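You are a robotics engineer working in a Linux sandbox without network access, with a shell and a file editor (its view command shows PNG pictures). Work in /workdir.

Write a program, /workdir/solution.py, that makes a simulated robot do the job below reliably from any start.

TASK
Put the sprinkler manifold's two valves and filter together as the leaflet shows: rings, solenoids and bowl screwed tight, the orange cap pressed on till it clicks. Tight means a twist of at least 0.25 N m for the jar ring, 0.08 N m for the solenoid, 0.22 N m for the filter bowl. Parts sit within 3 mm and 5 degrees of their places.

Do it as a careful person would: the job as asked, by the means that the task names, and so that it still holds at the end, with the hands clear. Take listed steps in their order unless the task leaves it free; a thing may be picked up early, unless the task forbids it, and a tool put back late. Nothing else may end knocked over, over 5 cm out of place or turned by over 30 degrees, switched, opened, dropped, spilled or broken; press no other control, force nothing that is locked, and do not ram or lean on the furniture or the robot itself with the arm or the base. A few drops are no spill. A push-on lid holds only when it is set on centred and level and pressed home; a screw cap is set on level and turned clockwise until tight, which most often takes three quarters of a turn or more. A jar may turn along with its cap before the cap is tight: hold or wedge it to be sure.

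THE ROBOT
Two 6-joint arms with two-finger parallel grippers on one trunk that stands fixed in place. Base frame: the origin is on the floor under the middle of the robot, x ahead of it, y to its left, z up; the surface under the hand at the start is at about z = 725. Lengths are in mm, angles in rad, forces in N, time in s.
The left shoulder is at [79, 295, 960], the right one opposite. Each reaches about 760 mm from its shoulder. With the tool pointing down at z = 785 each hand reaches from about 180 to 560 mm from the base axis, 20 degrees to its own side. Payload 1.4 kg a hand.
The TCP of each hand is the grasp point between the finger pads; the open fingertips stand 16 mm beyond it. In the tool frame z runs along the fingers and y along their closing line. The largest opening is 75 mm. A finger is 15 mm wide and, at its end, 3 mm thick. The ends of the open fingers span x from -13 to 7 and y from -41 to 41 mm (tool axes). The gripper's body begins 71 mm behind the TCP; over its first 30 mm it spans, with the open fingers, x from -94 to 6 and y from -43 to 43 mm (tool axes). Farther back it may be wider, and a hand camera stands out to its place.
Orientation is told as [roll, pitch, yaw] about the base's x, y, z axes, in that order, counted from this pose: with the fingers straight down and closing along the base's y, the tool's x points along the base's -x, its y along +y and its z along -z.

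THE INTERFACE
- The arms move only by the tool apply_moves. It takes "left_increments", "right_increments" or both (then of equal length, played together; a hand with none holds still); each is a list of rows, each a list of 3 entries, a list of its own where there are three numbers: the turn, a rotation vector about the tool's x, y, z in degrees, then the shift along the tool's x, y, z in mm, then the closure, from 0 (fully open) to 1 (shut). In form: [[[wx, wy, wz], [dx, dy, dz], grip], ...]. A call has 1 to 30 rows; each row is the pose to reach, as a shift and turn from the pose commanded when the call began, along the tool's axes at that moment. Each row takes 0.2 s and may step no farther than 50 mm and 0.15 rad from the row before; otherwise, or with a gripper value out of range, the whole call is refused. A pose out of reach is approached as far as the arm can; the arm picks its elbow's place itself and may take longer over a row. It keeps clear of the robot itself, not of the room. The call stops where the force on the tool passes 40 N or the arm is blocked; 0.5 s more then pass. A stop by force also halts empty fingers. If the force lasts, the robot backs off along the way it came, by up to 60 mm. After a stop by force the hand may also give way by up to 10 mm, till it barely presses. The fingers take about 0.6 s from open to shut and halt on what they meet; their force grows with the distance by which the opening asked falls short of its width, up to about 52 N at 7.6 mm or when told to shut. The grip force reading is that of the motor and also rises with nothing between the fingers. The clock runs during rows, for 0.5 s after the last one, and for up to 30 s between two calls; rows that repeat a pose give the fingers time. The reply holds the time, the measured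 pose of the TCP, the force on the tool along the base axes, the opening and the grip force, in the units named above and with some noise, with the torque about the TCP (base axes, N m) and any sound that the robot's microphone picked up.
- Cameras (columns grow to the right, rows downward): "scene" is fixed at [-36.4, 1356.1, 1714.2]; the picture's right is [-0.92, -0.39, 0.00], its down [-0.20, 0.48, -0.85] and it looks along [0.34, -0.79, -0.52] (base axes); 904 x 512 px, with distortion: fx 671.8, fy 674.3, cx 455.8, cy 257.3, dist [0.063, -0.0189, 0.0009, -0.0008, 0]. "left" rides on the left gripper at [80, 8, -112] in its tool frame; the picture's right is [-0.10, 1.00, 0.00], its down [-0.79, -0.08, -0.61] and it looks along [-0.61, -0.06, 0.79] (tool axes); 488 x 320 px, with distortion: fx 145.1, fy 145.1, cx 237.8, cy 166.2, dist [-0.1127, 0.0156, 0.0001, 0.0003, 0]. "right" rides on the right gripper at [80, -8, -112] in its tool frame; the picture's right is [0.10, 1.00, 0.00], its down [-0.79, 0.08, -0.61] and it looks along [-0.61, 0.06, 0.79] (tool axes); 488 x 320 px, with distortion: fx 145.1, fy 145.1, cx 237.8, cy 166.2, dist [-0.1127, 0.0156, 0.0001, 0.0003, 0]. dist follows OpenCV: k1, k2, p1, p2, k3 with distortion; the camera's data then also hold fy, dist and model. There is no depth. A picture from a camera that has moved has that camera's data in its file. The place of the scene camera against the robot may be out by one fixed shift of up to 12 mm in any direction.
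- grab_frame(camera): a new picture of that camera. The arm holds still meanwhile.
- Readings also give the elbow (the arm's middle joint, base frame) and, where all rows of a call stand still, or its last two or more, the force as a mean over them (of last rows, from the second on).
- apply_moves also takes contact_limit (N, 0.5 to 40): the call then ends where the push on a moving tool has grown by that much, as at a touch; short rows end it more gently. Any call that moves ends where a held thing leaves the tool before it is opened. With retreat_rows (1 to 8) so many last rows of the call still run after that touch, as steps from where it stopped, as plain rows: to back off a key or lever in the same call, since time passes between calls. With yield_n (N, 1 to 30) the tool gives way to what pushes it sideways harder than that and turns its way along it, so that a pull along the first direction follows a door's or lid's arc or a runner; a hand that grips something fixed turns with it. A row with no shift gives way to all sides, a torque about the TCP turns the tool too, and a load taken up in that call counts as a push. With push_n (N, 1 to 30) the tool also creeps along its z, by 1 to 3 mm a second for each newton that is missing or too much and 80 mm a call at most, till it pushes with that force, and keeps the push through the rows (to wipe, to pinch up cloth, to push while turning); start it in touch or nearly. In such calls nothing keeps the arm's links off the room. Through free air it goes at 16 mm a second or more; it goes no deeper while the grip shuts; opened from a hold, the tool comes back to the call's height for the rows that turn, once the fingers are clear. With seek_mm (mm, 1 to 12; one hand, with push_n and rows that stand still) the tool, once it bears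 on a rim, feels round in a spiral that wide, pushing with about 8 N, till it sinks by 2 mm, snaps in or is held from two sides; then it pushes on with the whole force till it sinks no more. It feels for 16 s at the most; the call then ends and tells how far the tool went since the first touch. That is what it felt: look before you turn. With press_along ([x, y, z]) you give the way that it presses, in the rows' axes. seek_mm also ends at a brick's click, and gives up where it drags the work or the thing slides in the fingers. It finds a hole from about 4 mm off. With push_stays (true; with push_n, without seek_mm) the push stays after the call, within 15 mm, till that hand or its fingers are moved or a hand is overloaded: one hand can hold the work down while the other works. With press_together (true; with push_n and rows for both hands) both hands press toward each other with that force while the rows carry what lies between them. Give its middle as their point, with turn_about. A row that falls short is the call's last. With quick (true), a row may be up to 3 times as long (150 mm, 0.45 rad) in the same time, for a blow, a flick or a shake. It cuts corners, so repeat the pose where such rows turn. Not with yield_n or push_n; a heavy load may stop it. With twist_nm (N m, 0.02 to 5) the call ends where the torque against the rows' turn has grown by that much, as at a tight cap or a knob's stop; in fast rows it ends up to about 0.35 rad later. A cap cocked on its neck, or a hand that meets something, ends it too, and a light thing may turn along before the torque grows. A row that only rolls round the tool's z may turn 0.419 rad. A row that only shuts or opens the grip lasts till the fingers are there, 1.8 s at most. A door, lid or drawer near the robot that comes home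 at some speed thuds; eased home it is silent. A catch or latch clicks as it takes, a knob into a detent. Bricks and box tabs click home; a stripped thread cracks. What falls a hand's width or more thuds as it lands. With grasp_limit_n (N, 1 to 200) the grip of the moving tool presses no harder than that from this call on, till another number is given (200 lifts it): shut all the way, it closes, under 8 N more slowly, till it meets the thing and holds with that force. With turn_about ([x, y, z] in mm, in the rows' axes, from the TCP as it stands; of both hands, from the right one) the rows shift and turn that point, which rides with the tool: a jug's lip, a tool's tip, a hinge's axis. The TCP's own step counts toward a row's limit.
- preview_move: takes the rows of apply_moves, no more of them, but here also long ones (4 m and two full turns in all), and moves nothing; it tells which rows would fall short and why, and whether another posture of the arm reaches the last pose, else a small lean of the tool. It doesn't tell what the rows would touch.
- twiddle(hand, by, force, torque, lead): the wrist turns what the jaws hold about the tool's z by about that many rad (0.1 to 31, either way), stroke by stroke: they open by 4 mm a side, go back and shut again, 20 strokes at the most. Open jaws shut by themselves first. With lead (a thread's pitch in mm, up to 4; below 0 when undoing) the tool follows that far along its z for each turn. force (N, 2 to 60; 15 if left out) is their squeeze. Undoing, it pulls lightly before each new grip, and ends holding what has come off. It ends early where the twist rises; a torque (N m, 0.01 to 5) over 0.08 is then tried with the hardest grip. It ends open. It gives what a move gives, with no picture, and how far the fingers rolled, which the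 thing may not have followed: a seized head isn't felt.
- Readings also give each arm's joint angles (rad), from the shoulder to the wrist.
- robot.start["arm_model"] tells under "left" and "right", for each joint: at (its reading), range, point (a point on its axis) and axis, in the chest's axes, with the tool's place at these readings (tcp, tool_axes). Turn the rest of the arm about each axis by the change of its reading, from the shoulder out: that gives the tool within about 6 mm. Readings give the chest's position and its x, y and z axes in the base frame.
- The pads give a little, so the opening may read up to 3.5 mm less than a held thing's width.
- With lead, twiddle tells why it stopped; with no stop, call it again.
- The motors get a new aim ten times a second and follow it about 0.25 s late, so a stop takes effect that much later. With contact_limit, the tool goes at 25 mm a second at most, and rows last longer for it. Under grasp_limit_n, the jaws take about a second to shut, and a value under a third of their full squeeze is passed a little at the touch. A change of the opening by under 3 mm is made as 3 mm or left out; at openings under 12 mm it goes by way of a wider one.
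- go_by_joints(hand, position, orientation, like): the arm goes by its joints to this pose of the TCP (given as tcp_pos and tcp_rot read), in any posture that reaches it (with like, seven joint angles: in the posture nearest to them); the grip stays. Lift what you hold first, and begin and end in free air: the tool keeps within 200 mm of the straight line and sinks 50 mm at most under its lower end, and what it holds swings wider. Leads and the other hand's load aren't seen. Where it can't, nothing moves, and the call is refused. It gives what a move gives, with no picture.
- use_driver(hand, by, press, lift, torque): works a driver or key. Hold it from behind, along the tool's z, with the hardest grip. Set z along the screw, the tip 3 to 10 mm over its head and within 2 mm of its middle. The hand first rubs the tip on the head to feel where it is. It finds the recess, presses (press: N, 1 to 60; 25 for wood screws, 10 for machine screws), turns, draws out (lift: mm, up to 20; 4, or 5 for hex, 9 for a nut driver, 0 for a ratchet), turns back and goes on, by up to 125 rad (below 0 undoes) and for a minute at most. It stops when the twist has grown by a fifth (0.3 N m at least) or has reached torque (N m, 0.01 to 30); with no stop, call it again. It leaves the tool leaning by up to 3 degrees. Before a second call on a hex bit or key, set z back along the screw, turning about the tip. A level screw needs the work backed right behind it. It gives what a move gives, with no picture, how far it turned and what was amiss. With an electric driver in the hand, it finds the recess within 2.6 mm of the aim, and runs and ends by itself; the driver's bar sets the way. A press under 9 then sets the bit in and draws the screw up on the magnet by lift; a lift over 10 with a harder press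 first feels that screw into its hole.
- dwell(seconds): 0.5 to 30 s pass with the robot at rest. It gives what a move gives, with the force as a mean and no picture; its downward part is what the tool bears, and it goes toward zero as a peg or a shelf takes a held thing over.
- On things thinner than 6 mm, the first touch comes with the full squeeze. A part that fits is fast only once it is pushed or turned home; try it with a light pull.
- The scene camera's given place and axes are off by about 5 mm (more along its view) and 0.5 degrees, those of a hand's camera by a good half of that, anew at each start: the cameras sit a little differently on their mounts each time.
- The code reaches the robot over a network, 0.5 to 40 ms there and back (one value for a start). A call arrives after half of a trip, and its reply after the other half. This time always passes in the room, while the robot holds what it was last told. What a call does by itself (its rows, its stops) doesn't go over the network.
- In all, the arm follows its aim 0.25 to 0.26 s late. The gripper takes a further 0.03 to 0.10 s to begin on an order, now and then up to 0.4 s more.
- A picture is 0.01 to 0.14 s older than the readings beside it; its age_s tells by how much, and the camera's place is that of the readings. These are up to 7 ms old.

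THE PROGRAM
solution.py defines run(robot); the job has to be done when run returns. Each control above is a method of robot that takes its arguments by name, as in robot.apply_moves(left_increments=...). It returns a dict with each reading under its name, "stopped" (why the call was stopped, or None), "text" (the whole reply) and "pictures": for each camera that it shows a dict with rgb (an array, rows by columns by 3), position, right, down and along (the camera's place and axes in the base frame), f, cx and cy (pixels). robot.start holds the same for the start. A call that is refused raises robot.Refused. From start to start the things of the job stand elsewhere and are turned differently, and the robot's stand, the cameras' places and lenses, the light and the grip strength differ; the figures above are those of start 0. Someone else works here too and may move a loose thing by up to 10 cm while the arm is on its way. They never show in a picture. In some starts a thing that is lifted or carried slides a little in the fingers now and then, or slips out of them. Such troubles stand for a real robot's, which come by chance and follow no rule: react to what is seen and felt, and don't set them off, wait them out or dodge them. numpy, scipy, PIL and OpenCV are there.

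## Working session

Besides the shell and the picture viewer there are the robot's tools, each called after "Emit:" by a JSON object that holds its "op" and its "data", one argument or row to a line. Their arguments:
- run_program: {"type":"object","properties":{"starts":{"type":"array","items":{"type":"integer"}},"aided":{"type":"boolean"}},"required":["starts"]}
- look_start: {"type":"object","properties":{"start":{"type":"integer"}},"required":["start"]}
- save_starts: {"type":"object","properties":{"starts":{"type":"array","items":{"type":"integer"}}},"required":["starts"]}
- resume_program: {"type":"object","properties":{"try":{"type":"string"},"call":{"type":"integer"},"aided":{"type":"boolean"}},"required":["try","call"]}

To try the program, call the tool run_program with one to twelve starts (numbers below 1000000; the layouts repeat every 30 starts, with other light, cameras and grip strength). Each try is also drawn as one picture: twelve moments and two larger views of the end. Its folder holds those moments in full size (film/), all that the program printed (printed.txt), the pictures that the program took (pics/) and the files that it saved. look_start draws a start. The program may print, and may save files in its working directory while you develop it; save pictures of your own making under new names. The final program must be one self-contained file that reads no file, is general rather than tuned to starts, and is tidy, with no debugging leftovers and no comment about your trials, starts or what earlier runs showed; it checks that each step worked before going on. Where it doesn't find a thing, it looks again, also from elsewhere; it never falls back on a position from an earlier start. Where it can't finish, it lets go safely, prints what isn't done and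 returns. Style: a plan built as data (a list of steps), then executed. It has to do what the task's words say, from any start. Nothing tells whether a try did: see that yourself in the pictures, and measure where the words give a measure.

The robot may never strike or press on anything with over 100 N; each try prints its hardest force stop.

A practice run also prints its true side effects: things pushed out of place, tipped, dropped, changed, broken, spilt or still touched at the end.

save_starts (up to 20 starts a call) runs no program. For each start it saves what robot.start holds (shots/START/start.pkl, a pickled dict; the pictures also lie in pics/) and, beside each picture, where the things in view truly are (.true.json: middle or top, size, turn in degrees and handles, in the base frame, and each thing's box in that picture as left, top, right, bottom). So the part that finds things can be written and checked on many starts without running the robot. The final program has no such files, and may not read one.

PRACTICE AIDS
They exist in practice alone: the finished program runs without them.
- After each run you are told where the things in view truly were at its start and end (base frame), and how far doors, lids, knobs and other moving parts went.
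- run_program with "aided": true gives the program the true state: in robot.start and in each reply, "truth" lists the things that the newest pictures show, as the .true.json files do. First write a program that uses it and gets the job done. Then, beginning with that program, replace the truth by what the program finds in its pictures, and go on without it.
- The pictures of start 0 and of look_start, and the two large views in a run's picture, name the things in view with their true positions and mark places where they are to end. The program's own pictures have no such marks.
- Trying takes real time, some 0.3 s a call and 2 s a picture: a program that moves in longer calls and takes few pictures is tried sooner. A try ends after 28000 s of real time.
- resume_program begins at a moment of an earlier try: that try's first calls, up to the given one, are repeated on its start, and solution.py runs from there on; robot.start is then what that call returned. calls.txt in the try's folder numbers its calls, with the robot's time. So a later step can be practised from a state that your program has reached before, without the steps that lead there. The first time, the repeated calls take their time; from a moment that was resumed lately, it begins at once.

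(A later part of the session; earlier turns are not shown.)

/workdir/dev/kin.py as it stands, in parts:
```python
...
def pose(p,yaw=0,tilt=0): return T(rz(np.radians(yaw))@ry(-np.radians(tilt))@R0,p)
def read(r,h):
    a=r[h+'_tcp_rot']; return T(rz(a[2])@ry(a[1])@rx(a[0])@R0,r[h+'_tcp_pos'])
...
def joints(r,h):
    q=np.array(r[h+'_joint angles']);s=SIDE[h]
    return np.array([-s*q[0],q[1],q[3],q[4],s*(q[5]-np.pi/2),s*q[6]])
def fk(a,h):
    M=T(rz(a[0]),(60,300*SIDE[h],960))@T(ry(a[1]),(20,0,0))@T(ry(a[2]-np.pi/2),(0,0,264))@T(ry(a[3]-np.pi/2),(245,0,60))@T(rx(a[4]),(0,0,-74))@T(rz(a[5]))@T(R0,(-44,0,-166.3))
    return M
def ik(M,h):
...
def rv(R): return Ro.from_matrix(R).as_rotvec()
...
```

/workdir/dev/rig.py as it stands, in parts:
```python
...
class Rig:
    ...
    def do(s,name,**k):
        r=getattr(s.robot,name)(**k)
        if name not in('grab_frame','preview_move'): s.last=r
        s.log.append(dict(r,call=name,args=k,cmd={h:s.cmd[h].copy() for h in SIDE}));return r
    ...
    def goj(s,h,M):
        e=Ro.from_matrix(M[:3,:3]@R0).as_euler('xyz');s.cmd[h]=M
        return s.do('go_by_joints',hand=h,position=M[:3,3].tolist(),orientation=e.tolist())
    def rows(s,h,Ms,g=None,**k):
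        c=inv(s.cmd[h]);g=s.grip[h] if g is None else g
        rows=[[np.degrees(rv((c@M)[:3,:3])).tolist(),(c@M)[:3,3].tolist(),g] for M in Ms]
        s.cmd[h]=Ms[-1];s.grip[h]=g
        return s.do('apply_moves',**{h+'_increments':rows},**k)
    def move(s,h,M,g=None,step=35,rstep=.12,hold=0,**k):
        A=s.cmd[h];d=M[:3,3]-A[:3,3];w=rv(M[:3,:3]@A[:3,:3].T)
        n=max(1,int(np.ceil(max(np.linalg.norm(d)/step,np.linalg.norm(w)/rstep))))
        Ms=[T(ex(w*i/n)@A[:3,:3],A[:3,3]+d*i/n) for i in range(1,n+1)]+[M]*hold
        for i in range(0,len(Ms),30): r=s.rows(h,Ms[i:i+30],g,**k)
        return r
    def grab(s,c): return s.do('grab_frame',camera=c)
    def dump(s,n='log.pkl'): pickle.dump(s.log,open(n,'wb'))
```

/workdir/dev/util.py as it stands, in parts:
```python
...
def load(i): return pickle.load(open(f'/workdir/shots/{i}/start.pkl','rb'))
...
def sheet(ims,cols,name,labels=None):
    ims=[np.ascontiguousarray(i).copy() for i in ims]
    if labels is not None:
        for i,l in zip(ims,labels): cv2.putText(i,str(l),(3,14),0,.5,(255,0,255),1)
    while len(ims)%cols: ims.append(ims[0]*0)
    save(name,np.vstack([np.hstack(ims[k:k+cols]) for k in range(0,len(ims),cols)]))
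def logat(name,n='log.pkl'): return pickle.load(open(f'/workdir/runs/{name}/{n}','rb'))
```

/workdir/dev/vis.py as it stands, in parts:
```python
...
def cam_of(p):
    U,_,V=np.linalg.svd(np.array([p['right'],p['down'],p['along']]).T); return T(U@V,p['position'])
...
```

```bash
cd /workdir/dev; cat t8.py; python - <<'E'
from ba import *
for i in range(0,30,3):
    d=load(i);print(i,d['chest position'],np.array(d['chest axes']).ravel()[[1,2,5]],d['left_tcp_pos'],d['right_tcp_pos'],[ (k,np.round(inv(read(d,h))@cam_of(d['pictures'][h]),2)[:3,3]) for k,h in enumerate(SIDE)])
print(load(0)['arm_model']['left'])
print({k:v for k,v in load(0)['pictures']['left'].items() if k!='rgb'})
VV=pickle.load(open('../tmp/D11.pkl','rb'))[0]
sheet([VV[k].raw for k in(2,12,25,-1,-3,-8)],3,'a')
E
```

```text
from ba import *
import copy
np.set_printoptions(precision=2)
# polylines: gripper lies to one side; (points, rides with finger)
X0=np.array([(-55,3,-34),(-35,2,-14),(-18,.3,3),(-6,0,15),  (-6,2.5,15.5),(-14,6,4),(-5,8,-10),(2,15,-30),(6,22.5,-48),(6,24,-60), (-37,27,-95),(-37,27,-130)],float)
SEG=[(0,1,1),(1,2,1),(2,3,1),(4,5,1),(5,6,1),(6,7,1),(7,8,1),(8,9,1),(10,11,0)]
def pts(X,op):
    P=[];D=[];S=[]
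    for s in(1,-1):
        for a,b,m in SEG:
            u=np.linspace(.12,.88,7)[:,None];P.append((X[a]+u*(X[b]-X[a])+[0,m*op/2,0])*[1,s,1]);D.append(np.tile(unit(X[b]-X[a])*[1,s,1]*s,(7,1)));S+=[a>2 or op>25]*7
    return np.vstack(P),np.vstack(D),np.array(S)
def scan(v,X,reach):
    P,D,S=pts(X,v.op);uv=v.project(P);tg=unit(v.project(P+.1*D)-uv);n=tg[:,::-1]*[1,-1]*SG
    K=int(reach/STEP);ks=np.arange(-K-4,K+5)*STEP;I=v.sample(uv[:,None]+ks[:,None]*n[:,None]).mean(2)
    g=np.maximum(I[:,6:-2]-I[:,2:-6],0)
    E=dict(P=P,uv=uv,n=n,G=g,like=1/(1+(np.maximum(I[:,:-8]-60,0)/20)**2),mag=np.full(len(P),40.),K=K,w=S*v.inside(uv)*1.);return E
G=[]
for i in range(30):
    d=load(i)
    for h in SIDE: v=View(d['pictures'][h]);v.op=d[h+'_opening'];v.pose=mount(h).copy();G.append((i,h,[v]))
for st in(0,3,11):
    VV,P,B=pickle.load(open(f'../tmp/D{st}.pkl','rb'))
    for h in SIDE:
        D=[v for v in VV if v.hand==h][-5:]
        for v in D: v.img=v.raw.astype(np.float32);v.pose=mount(h).copy()
        [g for g in G if g[:2]==(st,h)][0][2].extend(D)
X=X0.copy();SG=1;v=G[0][2][0];E=scan(v,X,3);c=v.project(np.array([[0,50,-35.]]))[0];k=30
SG=1 if (E['uv'][k]-c)@E['n'][k]>0 else -1;print('SG',SG)
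n=len(G);m=X.size;pri=np.array([np.radians(.3)**-2]*3+[2.**-2,2.**-2,3.**-2])
for reach in(8,6,4,3,3,3,3):
    D=[]
    for gi,(i,h,Vs) in enumerate(G):
        for v in Vs:
            E=scan(v,X,reach);J=jac(v,E,v.pose[:3,3])
            Jm=np.stack([((pts(X+np.eye(m)[k].reshape(-1,3),v.op)[0]-E['P'])*J[:,3:]).sum(1) for k in range(m)],1)
            D.append((gi,np.c_[-J,Jm],*peaks(E),E['w']));v.E=E
    x=np.zeros(6*n+m);H0=np.diag(np.r_[np.tile(pri,n),np.tile([2.**-2,2.**-2,1e4],m//3)])
    x0=np.r_[np.ravel([untwist(mount(h)@inv(Vs[0].pose),Vs[0].pose[:3,3]) for i,h,Vs in G]),(X0-X).ravel()]
    for s in np.repeat(np.geomspace(reach/2,.6,3),3):
        H=H0.copy();b=H0@(x0-x);tot=0;rr=0
        for i,J,off,q,w in D:
            ix=np.r_[6*i:6*i+6,6*n:6*n+m];r=off-(J@x[ix])[:,None];p=q*np.exp(-.5*(r/s)**2);p=p/(p.sum(1,keepdims=True)+.08)*w[:,None]*np.sqrt(q)
            H[np.ix_(ix,ix)]+=J.T@(J*p.sum(1)[:,None])/s**2;b[ix]+=J.T@(p*r).sum(1)/s**2;tot+=p.sum();rr+=(p*r*r).sum()
        x+=np.linalg.solve(H,b)
    for gi,(i,h,Vs) in enumerate(G):
        for v in Vs: v.pose=twist(x[6*gi:6*gi+6],v.pose[:3,3])@v.pose
    X+=x[6*n:].reshape(-1,3);print(reach,tot,np.sqrt(rr/tot))
print(X.round(1).tolist())
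e={(i,h):untwist(inv(mount(h))@Vs[0].pose,np.zeros(3))*[57,57,57,1,1,1] for i,h,Vs in G}
for h in SIDE: a=np.array([e[i,h] for i in range(30)]);print(h,a.mean(0),a.std(0))
for st in(0,3,11): print(st,e[st,'left'],e[st,'right'])
ims=[]
for v in [G[6][2][0],G[6][2][3],G[7][2][0],G[7][2][4]]: v.E['p']=v.E['w'];ims.append(overlay(v,v.E,3,.45)[::-1,::-1][0:570,400:1100])
sheet(ims,2,'a')
0 [0.2, 0.1, 960.0] [0. 0. 0.] [330.4, 217.8, 991.6] [281.0, -437.0, 966.0] [(0, array([  79.7 ,    7.82, -111.82])), (1, array([  79.59,   -7.6 , -111.58]))]
3 [0.1, -0.0, 960.0] [0. 0. 0.] [314.8, 110.3, 967.0] [290.7, -165.1, 992.1] [(0, array([  79.94,    8.5 , -111.66])), (1, array([  80.3,   -7.5, -111.4]))]
6 [-0.1, -0.0, 959.9] [0. 0. 0.] [324.3, 227.5, 966.5] [285.0, -424.4, 1000.7] [(0, array([  79.87,    7.13, -111.86])), (1, array([  79.8,   -8.6, -111.6]))]
9 [0.1, -0.1, 960.1] [0. 0. 0.] [349.1, 184.0, 966.9] [313.3, -116.5, 967.0] [(0, array([  80.44,    8.02, -111.66])), (1, array([  80.5 ,   -7.14, -111.84]))]
12 [0.0, 0.0, 960.0] [0. 0. 0.] [303.4, 142.1, 966.7] [316.2, -109.8, 966.4] [(0, array([  79.48,    7.52, -111.88])), (1, array([  79.41,   -7.52, -111.78]))]
15 [-0.1, 0.1, 959.9] [0. 0. 0.] [313.3, 116.1, 966.7] [343.8, -193.4, 966.6] [(0, array([  81.03,    7.49, -111.75])), (1, array([  80.41,   -8.39, -111.82]))]
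18 [0.0, 0.1, 960.0] [0. 0. 0.] [274.4, 444.9, 964.5] [282.7, -177.7, 1023.0] [(0, array([  79.83,    7.28, -111.95])), (1, array([  79.72,   -8.12, -111.52]))]
21 [-0.1, 0.0, 960.1] [0. 0. 0.] [311.1, 125.5, 966.7] [259.7, -463.6, 965.0] [(0, array([  80.08,    8.42, -111.69])), (1, array([  80.11,   -7.25, -111.78]))]
24 [-0.3, -0.0, 960.0] [0. 0. 0.] [337.0, 205.7, 967.0] [284.4, -428.3, 965.0] [(0, array([  80.18,    7.9 , -111.66])), (1, array([  80.59,   -8.29, -111.65]))]
27 [-0.1, -0.2, 959.8] [0. 0. 0.] [306.7, 132.8, 1011.2] [300.8, -144.8, 966.8] [(0, array([  80.51,    8.37, -111.74])), (1, array([  80.4 ,   -7.58, -111.52]))]
{'at': [0.25866, 0.20211, 0.0, 1.55631, 1.38282, 1.57621, 0.25534], 'range': [[-2.58309, 3.01942], [-1.53589, 2.05949], [0.0, 0.0], [0.03491, 3.05433], [-1.53589, 1.53589], [0.03491, 3.10669], [-2.05949, 2.05949]], 'point': [[60.0, 300.0, -40.9], [79.3, 294.9, 0.0], [79.3, 294.9, 0.0], [130.5, 281.3, 258.6], [374.1, 216.9, 271.9], [412.3, 206.8, 197.9], [374.1, 217.1, 162.6]], 'axis': [[0.0, 0.0, -1.0], [0.2558, 0.9667, 0.0], [0.0, 0.0, 0.0], [0.2558, 0.9667, 0.0], [0.2558, 0.9667, 0.0], [0.9667, -0.2558, 0.0003], [-0.0017, -0.0051, 1.0]], 'slides': [False, False, False, False, False, False, False], 'tcp': [330.4, 217.9, 31.5], 'tool_axes': [[-1.0, 0.0034, -0.0017], [0.0034, 1.0, 0.0051], [0.0017, 0.0051, -1.0]]}
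{'position': array([ 250.5,  225.3, 1103.3]), 'right': array([0.1 , 0.99, 0.  ]), 'down': array([ 0.79, -0.08,  0.61]), 'along': array([ 0.61, -0.06, -0.79]), 'f': 145.1, 'cx': 237.8, 'cy': 166.2, 'fy': 145.1, 'dist': array([-0.11,  0.02,  0.  ,  0.  ,  0.  ]), 'model': 'radial', 'age_s': 0.035}
```

View /workdir/tmp/a.png

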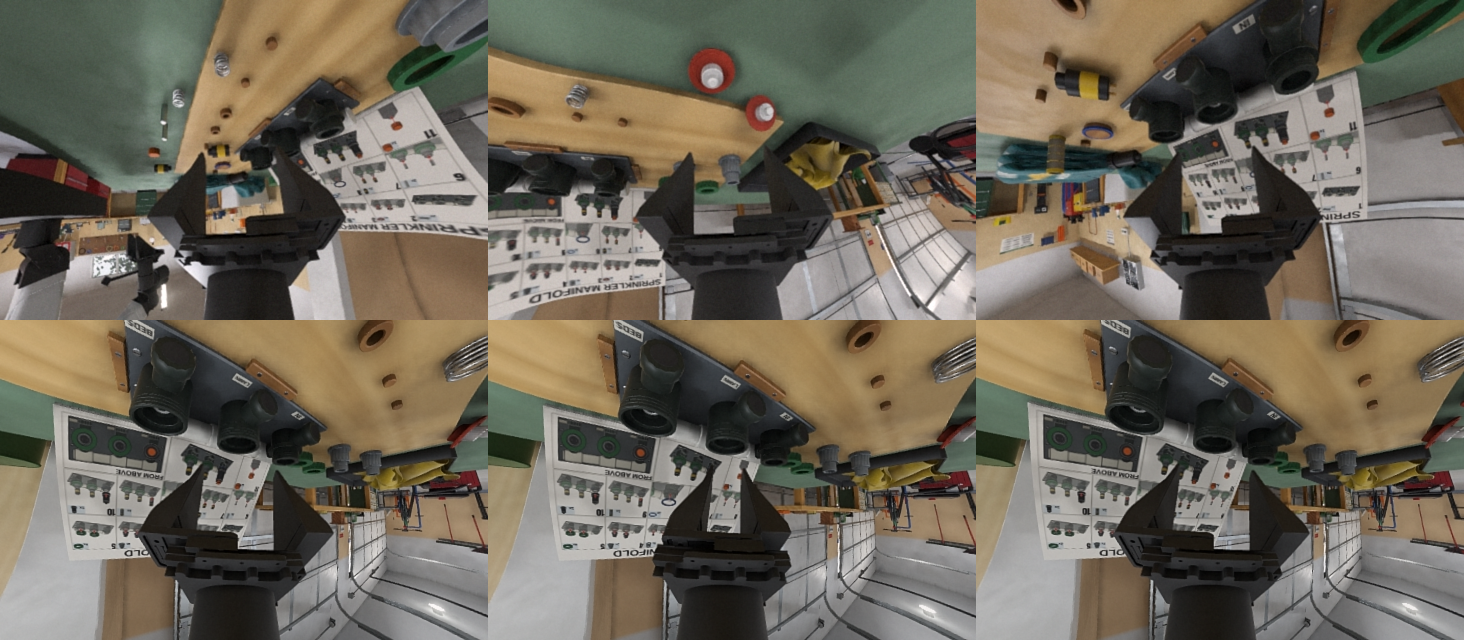

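```bash
cd /workdir; cat > solution.py <<'E'
import sys,os,time
sys.path.insert(0,'/workdir/dev')
from rig import *
def run(robot):
    g=Rig(robot);rng=np.random.default_rng(0);h='left'
    try:
        g.goj(h,pose((450,200,900),-20,30))
        M=pose((610,80,850),-22,45);g.move(h,M)
        def tag(t): g.log[-1]['tag']=t
        tag('arr')
        for s in(.5,.5,1,2,4,8): g.do('dwell',seconds=s);tag('dwell')
        for k in range(2): g.grab(h)
        for ax in range(3):
            for d in [1]*8+[-1]*12+[1]*4:
                M=M.copy();M[ax,3]+=d*.5;g.move(h,M);tag(f'step{ax}')
        for k in range(8):
            N=M.copy();N[:3,3]+=rng.normal(size=3)*10;g.move(h,N);g.move(h,M);tag('back')
            a=ik(M,h);amp=np.array([3,5,8,14,12,10])*1e-3
            g.rows(h,[fk(a+amp*(-1)**i*(1-i/12),h) for i in range(13)]);tag('dither')
        for k in range(4):
            N=M.copy();N[2,3]+=20;g.move(h,N);g.move(h,M,step=[1,2,5,20][k]);tag('down')
    finally: g.dump()
E
```

```text
(no output)
```

Emit:
{"op": "run_program", "data": {
  "starts": [0],
  "aided": true
}}

```text
start 0: the program ran to its end; ended at 123 s after 114 calls; force stops 0; side effects: none; picture: runs/007_start0/film.png
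truly, at the start (base frame, mm): diaphragm middle [408.0, 271.0, 738.0], turned -171.0 degrees; spring middle [407.0, 39.0, 734.0], turned 52.0 degrees; bonnet middle [580.0, 330.0, 760.0], turned -90.0 degrees; plunger middle [406.0, 100.0, 740.0], turned -96.0 degrees; diaphragm middle [473.0, 296.0, 750.0], turned -147.0 degrees; spring middle [432.0, 1.0, 734.0], turned 141.0 degrees; bonnet middle [580.0, 254.0, 760.0], turned -90.0 degrees; plunger middle [545.0, -107.0, 752.0], turned -152.0 degrees; gasket middle [582.0, -162.0, 747.0], turned -90.0 degrees; filter screen middle [552.0, -231.0, 772.0], turned 149.0 degrees; jar ring middle [701.0, 350.0, 746.0], turned 174.0 degrees; solenoid middle [413.0, 179.0, 738.0], turned -179.0 degrees; jar ring middle [678.0, 246.0, 746.0], turned -90.0 degrees; solenoid middle [390.0, -174.0, 738.0], turned -83.0 degrees; filter bowl middle [721.0, -233.0, 756.0], turned -18.0 degrees; flush cap middle [464.0, -208.0, 744.0], turned 41.0 degrees
truly, at the end (base frame, mm): diaphragm middle [408.0, 271.0, 738.0], turned -171.0 degrees; spring middle [407.0, 39.0, 734.0], turned 52.0 degrees; bonnet middle [580.0, 330.0, 760.0], turned -90.0 degrees; plunger middle [406.0, 100.0, 740.0], turned -96.0 degrees; diaphragm middle [473.0, 296.0, 750.0], turned -147.0 degrees; spring middle [432.0, 1.0, 734.0], turned 141.0 degrees; bonnet middle [580.0, 254.0, 760.0], turned -90.0 degrees; plunger middle [545.0, -107.0, 752.0], turned -152.0 degrees; gasket middle [582.0, -162.0, 747.0], turned -90.0 degrees; filter screen middle [552.0, -231.0, 772.0], turned 149.0 degrees; jar ring middle [701.0, 350.0, 746.0], turned 174.0 degrees; solenoid middle [413.0, 179.0, 738.0], turned -179.0 degrees; jar ring middle [678.0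, 246.0, 746.0], turned -90.0 degrees; solenoid middle [390.0, -174.0, 738.0], turned -83.0 degrees; filter bowl middle [721.0, -233.0, 756.0], turned -18.0 degrees; flush cap middle [464.0, -208.0, 744.0], turned 41.0 degrees
```

```bash
cd /workdir/dev; cat > t12.py <<'E'
from util import *
from kin import *
from vis import cam_of
np.set_printoptions(precision=1)
L=logat('007_start0');h='left'
for i,e in enumerate(L):
    if e['call']=='grab_frame':
        p=e['pictures'][h];print(p['position'].tolist(),p['right'].tolist(),p['along'].tolist())
    if 'tag' not in e: continue
    M=read(e,h);c=e['cmd'][h];q=joints(e,h)
    print(i,e['tag'],M[:3,3]-[610,80,850],'cmd',c[:3,3]-[610,80,850],'rot',rv(M[:3,:3]@c[:3,:3].T)*1e3,'qerr',(ik(c,h)-q)*1e3,e['left_wrist_force'])
E
python t12.py
```

```text
2 arr [-1.7  0.4 -0.9] cmd [0. 0. 0.] rot [ 0.7  5.5 -1.4] qerr [ 0.1  4.2 -6.3 -1.7  0.9  0.1] [-8.0, 4.7, 0.2]
3 dwell [-1.3  0.2 -0.5] cmd [0. 0. 0.] rot [-0.   3.7 -1.4] qerr [ 0.1  2.2 -4.3 -1.7  0.9  0.1] [-6.0, 2.8, 0.6]
4 dwell [-1.2  0.2 -0.5] cmd [0. 0. 0.] rot [-0.   3.7 -1.4] qerr [ 0.1  2.2 -4.3 -1.7  0.9  0.1] [-5.8, 3.4, 0.5]
5 dwell [-1.2  0.1 -0.5] cmd [0. 0. 0.] rot [-0.   3.7 -1.4] qerr [ 0.1  2.2 -4.3 -1.7  0.9  0.1] [-5.2, 2.4, 0.1]
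6 dwell [-1.2 -0.2 -0.4] cmd [0. 0. 0.] rot [-0.   3.7 -1.4] qerr [ 0.1  2.2 -4.3 -1.7  0.9  0.1] [-5.1, 2.1, 1.1]
7 dwell [-1.1 -0.3 -0.4] cmd [0. 0. 0.] rot [-0.1  1.6 -0.7] qerr [ 0.1  2.2 -2.3 -1.7  0.9  0.1] [-3.8, 1.0, 0.7]
8 dwell [-1.  -0.3 -0.5] cmd [0. 0. 0.] rot [-0.1  1.6 -0.7] qerr [ 0.1  0.2 -2.3 -1.7  0.9  0.1] [-2.0, 0.8, 1.0]
[486.9, 137.8, 872.4] [0.4388, 0.8961, 0.0676] [0.8943, -0.4281, -0.13]
[486.9, 137.8, 872.4] [0.4388, 0.8961, 0.0676] [0.8943, -0.4281, -0.13]
11 step0 [-1.  -0.3 -0.5] cmd [0.5 0.  0. ] rot [-0.1  1.6 -0.7] qerr [ 0.5  2.1 -5.7 -0.2  0.7 -0.1] [-2.5, 0.7, 0.8]
12 step0 [ 0.7 -0.6  0.8] cmd [1. 0. 0.] rot [-1.9 -1.  -1.4] qerr [ 0.8  2.  -2.2  1.4  0.4 -0.4] [4.4, -1.3, 0.7]
13 step0 [ 0.9 -0.6  0.4] cmd [1.5 0.  0. ] rot [-1.9 -1.  -1.4] qerr [ 1.2  2.9 -5.6  3.   0.2 -0.6] [-6.1, 1.9, 1.0]
14 step0 [ 0.9 -0.6  0.4] cmd [2. 0. 0.] rot [-1.9 -1.  -1.4] qerr [ 1.5  4.8 -9.1  4.5 -0.1 -0.9] [-5.3, 2.8, 0.5]
15 step0 [ 2.7 -0.6  1. ] cmd [2.5 0.  0. ] rot [-2.8 -4.9 -0.7] qerr [ 0.9  2.7 -4.6  6.1 -0.4 -1.2] [-9.2, 3.7, -0.3]
16 step0 [ 2.8 -0.7  1.2] cmd [3. 0. 0.] rot [-2.8 -4.9 -0.7] qerr [ 1.3  4.6 -8.1  7.7 -0.6 -1.4] [-6.6, 2.7, 1.2]
17 step0 [ 3.8 -0.5  2.3] cmd [3.5 0.  0. ] rot [-3.8 -5.6  0.6] qerr [-0.4  5.5 -4.6  6.3 -0.9 -1.7] [-6.4, 1.9, 1.4]
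18 step0 [ 4.1 -0.5  2.2] cmd [4. 0. 0.] rot [-3.8 -5.6  0.6] qerr [-0.   5.4 -8.1  7.9 -1.1 -1.9] [-7.4, 2.8, 0.1]
19 step0 [ 4.2 -0.4  2. ] cmd [3.5 0.  0. ] rot [-3.8 -5.6  0.6] qerr [-0.4  3.5 -2.6  6.3 -0.9 -1.7] [-6.7, 2.3, 1.2]
20 step0 [ 3.9 -0.9  2. ] cmd [3. 0. 0.] rot [-3.8 -5.6  0.6] qerr [ 1.3  1.6 -1.1  4.7 -0.6 -1.4] [0.1, 0.3, 1.9]
21 step0 [ 3.9 -0.9  2. ] cmd [2.5 0.  0. ] rot [-3.8 -5.6  0.6] qerr [ 0.9 -0.3  2.4  3.1 -0.4 -1.2] [0.3, -0.1, 1.3]
22 step0 [ 2.4 -0.4  0. ] cmd [2. 0. 0.] rot [-1.9 -1.   0.6] qerr [ 0.5 -0.2  0.9  1.5 -0.1 -0.9] [0.3, 0.2, 0.5]
23 step0 [ 0.6 -0.2 -1.9] cmd [1.5 0.  0. ] rot [-0.   3.7 -1.4] qerr [ 1.2 -2.1 -2.6  2.   0.2 -0.6] [6.0, -2.2, -1.3]
24 step0 [ 0.6 -0.2 -2. ] cmd [1. 0. 0.] rot [-0.   3.7 -1.4] qerr [ 0.8 -4.   0.8  0.4  0.4 -0.4] [5.8, -1.8, -1.3]
25 step0 [-0.3 -0.6 -2.4] cmd [0.5 0.  0. ] rot [ 0.7  5.5 -1.4] qerr [ 0.5 -4.9  1.3 -1.2  0.7 -0.1] [7.6, -1.8, -1.5]
26 step0 [-0.3 -0.6 -2.4] cmd [0. 0. 0.] rot [ 0.7  5.5 -1.4] qerr [ 0.1 -6.8  4.7 -2.7  0.9  0.1] [5.5, -2.4, -1.7]
27 step0 [-1.3 -0.2 -2. ] cmd [-0.5  0.   0. ] rot [ 2.4  5.9 -0. ] qerr [-0.3 -4.7  3.1 -4.3  1.2  0.4] [8.2, -2.7, -1.1]
28 step0 [-1.5 -0.1 -2.4] cmd [-1.  0.  0.] rot [ 2.4  5.9 -0. ] qerr [-0.6 -6.5  6.6 -5.8  1.4  0.6] [6.4, -1.8, -1.1]
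29 step0 [-1.9  0.4 -1.9] cmd [-1.5  0.   0. ] rot [ 2.4  5.9 -0. ] qerr [-1.  -5.4  6.  -7.4  1.7  0.9] [8.5, -3.6, -1.1]
30 step0 [-1.9  0.4 -2.1] cmd [-2.  0.  0.] rot [ 2.4  5.9 -0. ] qerr [-1.4 -7.3  9.4 -8.9  2.   1.2] [5.9, -2.1, -1.7]
31 step0 [-1.9  0.4 -2.1] cmd [-1.5  0.   0. ] rot [ 2.4  5.9 -0. ] qerr [-1.  -5.4  6.  -7.4  1.7  0.9] [5.6, -1.6, -1.0]
32 step0 [-2.   0.  -2.2] cmd [-1.  0.  0.] rot [ 2.4  5.9 -2. ] qerr [-0.6 -3.5  2.6 -5.8  1.4  0.6] [5.2, -1.3, -0.1]
33 step0 [-1.5  0.  -1.9] cmd [-0.5  0.   0. ] rot [ 2.4  5.9 -0. ] qerr [-0.3 -3.7  1.1 -4.3  1.2  0.4] [-2.6, 2.5, -1.5]
34 step0 [-0.4 -0.3 -0.5] cmd [0. 0. 0.] rot [ 1.3  3.2 -0. ] qerr [ 0.1 -1.8  0.7 -2.7  0.9  0.1] [-5.0, 3.0, 0.2]
35 step1 [-0.3 -0.3 -0.3] cmd [0.  0.5 0. ] rot [ 0.5  1.3 -0. ] qerr [ 1.  -2.5  2.1 -3.3  0.3 -0.5] [-4.0, 1.1, -0.1]
36 step1 [-0.6  0.9 -1.3] cmd [0. 1. 0.] rot [1.3 3.2 2. ] qerr [ 0.9 -1.3  0.4 -3.  -0.4 -1.2] [1.4, -0.5, -0.6]
37 step1 [-0.6  0.9 -1.4] cmd [0.  1.5 0. ] rot [1.3 3.2 2. ] qerr [ 1.8 -2.   1.8 -3.6 -1.  -1.8] [2.3, -2.1, -0.7]
38 step1 [-0.7  0.9 -1.4] cmd [0. 2. 0.] rot [1.3 3.2 2. ] qerr [ 2.8 -2.8  3.2 -4.2 -1.7 -2.5] [2.7, -1.9, -0.3]
39 step1 [-0.9  2.4 -2.3] cmd [0.  2.5 0. ] rot [2. 5. 4.] qerr [ 1.7 -3.5  0.5 -2.8 -2.3 -3.1] [-1.4, 1.2, -1.0]
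40 step1 [-0.8  2.4 -2. ] cmd [0. 3. 0.] rot [2. 5. 4.] qerr [ 2.6 -4.3  1.8 -3.4 -3.  -3.8] [8.1, -3.3, -1.6]
41 step1 [-1.   2.5 -2.3] cmd [0.  3.5 0. ] rot [2. 5. 4.] qerr [ 3.5 -5.   3.2 -4.  -3.6 -4.4] [5.4, -1.7, -0.6]
42 step1 [-0.3  4.  -2.3] cmd [0. 4. 0.] rot [2. 5. 5.] qerr [ 1.5 -5.7  3.5 -4.6 -3.3 -5.1] [5.9, -2.8, -0.9]
43 step1 [-0.4  3.7 -2.4] cmd [0.  3.5 0. ] rot [2.4 5.9 5. ] qerr [ 0.5 -5.   3.2 -4.  -3.6 -4.4] [0.2, -0.2, -1.3]
44 step1 [-0.8  3.4 -2.3] cmd [0. 3. 0.] rot [2. 5. 3.] qerr [ 0.6 -4.3  1.8 -3.4 -3.  -3.8] [-0.5, -0.7, -1.0]
45 step1 [-0.9  3.1 -2.3] cmd [0.  2.5 0. ] rot [2. 5. 3.] qerr [-0.3 -3.5  0.5 -2.8 -2.3 -3.1] [-1.2, 0.1, -1.8]
46 step1 [-0.9  2.1 -2.1] cmd [0. 2. 0.] rot [2. 5. 2.] qerr [ 0.8 -2.8 -0.8 -2.2 -1.7 -2.5] [-1.6, 0.9, -1.4]
47 step1 [-1.   1.8 -2. ] cmd [0.  1.5 0. ] rot [2. 5. 2.] qerr [-0.2 -2.  -2.2 -1.6 -1.  -1.8] [-1.4, 0.2, -1.0]
48 step1 [-1.1  1.6 -1.9] cmd [0. 1. 0.] rot [2. 5. 2.] qerr [-1.1 -1.3 -3.6 -1.  -0.4 -1.2] [-2.9, 1.0, -0.8]
49 step1 [-0.9  1.2 -1.6] cmd [0.  0.5 0. ] rot [1.3 3.2 2. ] qerr [ 0.  -0.5 -2.9 -0.3  0.3 -0.5] [-2.3, 0.9, -1.5]
50 step1 [-1.1  0.6 -1.4] cmd [0. 0. 0.] rot [ 1.3  3.2 -0. ] qerr [ 0.1  0.2 -4.3  0.3  0.9  0.1] [1.6, -0.2, -1.3]
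51 step1 [-0.3  0.  -0.4] cmd [ 0.  -0.5  0. ] rot [ 0.5  1.3 -0. ] qerr [-0.8  1.  -1.7  0.9  1.6  0.8] [-2.4, 1.4, -1.1]
52 step1 [-0.7 -0.5 -0.7] cmd [ 0. -1.  0.] rot [ 0.5  1.3 -2. ] qerr [ 0.3  1.7 -3.   1.5  2.2  1.4] [-4.7, 2.0, -0.2]
53 step1 [-0.7 -0.6 -0.7] cmd [ 0.  -1.5  0. ] rot [ 0.5  1.3 -2. ] qerr [-0.7  2.5 -4.4  2.1  2.9  2.1] [-3.4, 2.0, -1.4]
54 step1 [-0.6 -1.7  0. ] cmd [ 0. -2.  0.] rot [ 1.5 -0.2 -2.6] qerr [-1.6  3.2 -5.8  2.8  1.5  2.7] [-3.7, 2.0, -1.5]
55 step1 [-0.5 -1.7  0.1] cmd [ 0.  -1.5  0. ] rot [ 1.5 -0.2 -2.6] qerr [-0.7  2.5 -3.4  2.1  0.9  2.1] [-2.7, 2.0, -0.4]
56 step1 [-0.5 -1.7  0.1] cmd [ 0. -1.  0.] rot [ 1.5 -0.2 -2.6] qerr [ 2.3  1.7 -2.   1.5  0.2  1.4] [-2.4, 2.2, -0.8]
57 step1 [ 0.1 -0.7  0.5] cmd [ 0.  -0.5  0. ] rot [ 0.7 -2.  -0.6] qerr [-0.8  1.  -0.7  0.9 -0.4  0.8] [1.5, -0.9, 0.2]
58 step1 [ 0.1 -0.6  0.4] cmd [0. 0. 0.] rot [ 0.7 -2.  -0.6] qerr [ 0.1  0.2  0.7  0.3 -1.1  0.1] [1.9, -0.3, 0.1]
59 step2 [-0.4 -0.4  0. ] cmd [0.  0.  0.5] rot [ 1.5 -0.2 -0.6] qerr [ 0.1 -0.5 -1.1  1.8 -1.1  0.1] [1.9, 0.2, -1.0]
60 step2 [-0.4 -0.4  0.1] cmd [0. 0. 1.] rot [ 1.5 -0.2 -0.6] qerr [ 0.1 -1.3 -1.8  3.3 -1.1  0.1] [2.5, -1.1, -1.0]
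61 step2 [-0.4 -0.4  0.1] cmd [0.  0.  1.5] rot [ 1.5 -0.2 -0.6] qerr [ 0.1 -2.  -2.6  4.8 -1.1  0.1] [1.5, -0.7, -1.6]
62 step2 [-0.4 -0.5  0.4] cmd [0. 0. 2.] rot [ 1.5 -0.2 -0.6] qerr [ 0.1 -0.7 -3.4  6.3 -1.1  0.1] [-4.2, 1.3, -1.5]
63 step2 [ 0.6 -0.9  2.9] cmd [0.  0.  2.5] rot [-0.  -3.9 -0.6] qerr [ 0.1 -1.4  0.8  4.8 -1.1  0.1] [6.3, -2.9, -2.3]
64 step2 [ 0.6 -0.8  2.7] cmd [0. 0. 3.] rot [-0.  -3.9 -0.6] qerr [ 0.1 -2.1 -0.   6.3 -1.1  0.1] [2.5, -0.5, -0.5]
65 step2 [ 0.3 -0.1  2.5] cmd [0.  0.  3.5] rot [ 1.5 -0.2  1.4] qerr [ 0.1 -2.8 -0.8  3.9 -1.1  0.1] [0.6, -0.2, -2.0]
66 step2 [ 0.3 -0.1  2.6] cmd [0. 0. 4.] rot [ 1.5 -0.2  1.4] qerr [ 0.1 -3.5 -1.6  5.4 -1.1  0.1] [0.0, 0.8, -2.2]
67 step2 [ 0.4 -0.2  2.7] cmd [0.  0.  3.5] rot [ 1.5 -0.2  1.4] qerr [ 0.1 -2.8  1.2  3.9 -1.1  0.1] [0.7, -0.6, -2.4]
68 step2 [ 0.3 -0.4  2.6] cmd [0. 0. 3.] rot [ 1.1 -1.1 -0.6] qerr [ 0.1 -2.1  2.   2.3 -1.1  0.1] [-1.1, 0.3, -2.5]
69 step2 [ 0.  -0.7  2.2] cmd [0.  0.  2.5] rot [ 1.1 -1.1 -0.6] qerr [ 0.1 -1.4  2.8  0.8 -1.1  0.1] [-0.2, -0.1, -0.4]
70 step2 [ 0.  -0.7  2.3] cmd [0. 0. 2.] rot [ 1.1 -1.1 -0.6] qerr [ 0.1 -0.7  3.6 -0.7 -1.1  0.1] [-0.1, 0.5, -0.4]
71 step2 [-0.7  0.3  1. ] cmd [0.  0.  1.5] rot [2.6 2.6 1.4] qerr [ 0.1  0.  -1.6 -2.2 -1.1  0.1] [5.0, -2.1, 0.0]
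72 step2 [-1.7  0.1 -0.3] cmd [0. 0. 1.] rot [3.3 4.5 0.4] qerr [ 0.1  0.7 -5.8 -1.7 -1.1  0.1] [4.6, -1.6, 1.0]
73 step2 [-1.8 -0.2 -0.5] cmd [0.  0.  0.5] rot [3.3 4.5 0.4] qerr [ 2.1  1.5 -3.1 -3.2 -1.1  0.1] [0.6, -0.5, -0.6]
74 step2 [-1.8 -0.2 -0.5] cmd [0. 0. 0.] rot [3.3 4.5 0.4] qerr [ 2.1  2.2 -2.3 -4.7 -1.1  0.1] [0.2, 0.0, -0.5]
75 step2 [-1.4  0.  -0.7] cmd [ 0.   0.  -0.5] rot [3.3 4.5 0.4] qerr [ 0.1  0.9 -1.5 -6.2 -1.1  0.1] [-6.5, 2.7, 1.1]
76 step2 [-1.3 -0.3 -0.4] cmd [ 0.  0. -1.] rot [2.6 2.6 0.4] qerr [ 0.1  3.7 -0.7 -5.7 -1.1  0.1] [-0.4, -0.3, 0.6]
77 step2 [-1.3  0.5 -1.3] cmd [ 0.   0.  -1.5] rot [2.6 2.6 1.4] qerr [ 0.1  4.4 -4.  -4.2 -1.1  0.1] [1.2, -1.2, 1.1]
78 step2 [-1.4  0.2 -1.8] cmd [ 0.  0. -2.] rot [ 2.6  2.6 -0.6] qerr [ 0.1  3.1 -1.2 -5.7 -1.1  0.1] [-3.7, 1.7, 0.3]
79 step2 [-1.6 -0.2 -1.6] cmd [ 0.   0.  -1.5] rot [ 2.6  2.6 -0.6] qerr [ 2.1  2.4 -2.  -4.2 -1.1  0.1] [-3.4, 2.0, 1.7]
80 step2 [-1.5 -0.2 -1.6] cmd [ 0.  0. -1.] rot [ 2.6  2.6 -0.6] qerr [ 2.1  1.7 -2.7 -2.7 -1.1  0.1] [-4.2, 1.9, 0.0]
81 step2 [-0.6 -0.3 -0.5] cmd [ 0.   0.  -0.5] rot [ 1.8  0.8 -0.6] qerr [ 0.1  0.9 -1.5 -1.2 -1.1  0.1] [-4.6, 1.4, -0.7]
82 step2 [-0.6 -0.3 -0.5] cmd [0. 0. 0.] rot [ 1.8  0.8 -0.6] qerr [ 0.1  0.2 -2.3  0.3 -1.1  0.1] [-4.1, 0.8, 0.6]
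84 back [-0.7  0.   0.1] cmd [0. 0. 0.] rot [2.6 2.6 1.4] qerr [ 0.1  0.2 -0.3 -2.7 -1.1  0.1] [2.8, -0.7, 0.6]
85 dither [ 0.1 -0.4  1.4] cmd [ 0. -0. -0.] rot [-1.2  0.9 -1.4] qerr [ 0.1  2.2  4.7 -4.7  0.9  0.1] [4.1, -2.1, 0.5]
87 back [-0.4 -0.5  0. ] cmd [0. 0. 0.] rot [2.8 6.9 2. ] qerr [  0.1  -2.8  11.7 -13.7  -1.1  -2.9] [0.5, -0.4, 0.6]
88 dither [-0.9 -0.1 -1.6] cmd [ 0. -0. -0.] rot [ 1.3  3.2 -0. ] qerr [ 0.1 -1.8 -2.3  0.3 -1.1 -0.9] [-2.0, 1.0, -0.5]
90 back [-0.5  0.5 -2.1] cmd [0. 0. 0.] rot [ 2.  5. -3.] qerr [-0.9 -4.8  0.7 -1.7  3.9  2.1] [8.3, -2.9, -1.9]
91 dither [-1.4  0.8 -1.9] cmd [ 0. -0. -0.] rot [ 0.7  5.5 -1.4] qerr [-0.9 -1.8 -4.3  0.3  1.9  0.1] [2.1, -0.9, -1.2]
93 back [ 0.4 -0.4  1.6] cmd [0. 0. 0.] rot [-5.1 -5.1  2.1] qerr [ 0.1  4.2 -6.3  9.3 -1.1 -4.9] [-5.9, 2.3, 1.3]
94 dither [ 0.2 -0.3  0.5] cmd [ 0. -0. -0.] rot [0.1 0.4 2. ] qerr [ 0.1  0.2  2.7 -2.7 -1.1 -0.9] [1.1, -0.6, 0.4]
96 back [0.5 0.7 1.5] cmd [0. 0. 0.] rot [-0.8 -5.7  5.4] qerr [-0.9  4.2 -4.3  5.3 -3.1 -2.9] [-8.7, 2.7, 0.4]
97 dither [ 0.2 -0.1 -0.2] cmd [ 0. -0. -0.] rot [-1.9 -1.   0.6] qerr [ 0.1  0.2 -2.3  2.3  0.9 -0.9] [-3.6, 1.7, -0.2]
99 back [1.1 0.3 1.8] cmd [0. 0. 0.] rot [-5.2 -7.2  4.8] qerr [-0.9  4.2 -6.3 11.3 -1.1 -4.9] [-7.8, 3.3, 0.4]
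100 dither [-0.3  0.3 -0.5] cmd [ 0. -0. -0.] rot [ 0.5  1.3 -0. ] qerr [ 0.1 -1.8  0.7 -1.7 -1.1  0.1] [-0.4, 0.0, -0.5]
102 back [ 0.6 -0.2  0.1] cmd [0. 0. 0.] rot [-0.2 -0.6 -5. ] qerr [-0.9 -1.8  4.7 -2.7  1.9  4.1] [-5.6, 3.3, -0.2]
103 dither [ 0.5 -0.5  0.5] cmd [ 0. -0. -0.] rot [-1.9 -1.  -1.4] qerr [ 0.1  0.2  2.7 -1.7  0.9  0.1] [2.0, -1.6, -0.6]
105 back [-1.3  0.3 -2.3] cmd [0. 0. 0.] rot [ 1.8  8.3 -1.4] qerr [ 0.1 -2.8  0.7 -6.7  0.9  0.1] [9.6, -4.1, -1.9]
106 dither [ 0.   0.4 -0.8] cmd [ 0. -0. -0.] rot [-0.8  1.8  0.6] qerr [-0.9 -2.8  0.7 -1.7  0.9  0.1] [-2.4, -0.2, 1.2]
108 down [-0.7  1.1  0.5] cmd [0. 0. 0.] rot [1.4 7.4 0.6] qerr [ -0.9   0.2   6.7 -13.7   0.9   0.1] [-6.0, 1.3, 0.6]
110 down [-0.4  0.4  2.1] cmd [0. 0. 0.] rot [-0.   3.7  0.6] qerr [ -0.9   4.2   6.7 -11.7   0.9   0.1] [-0.6, -1.2, 0.8]
112 down [0.1 0.6 2.3] cmd [0. 0. 0.] rot [-0.   3.7  0.6] qerr [ -0.9   2.2   7.7 -13.7   0.9   0.1] [-0.5, -0.3, 2.8]
114 down [-0.8  0.5  1.6] cmd [0. 0. 0.] rot [ 0.5  1.3 -0. ] qerr [-0.9  4.2  0.7 -6.7  0.9  0.1] [1.3, -0.7, 1.6]
```

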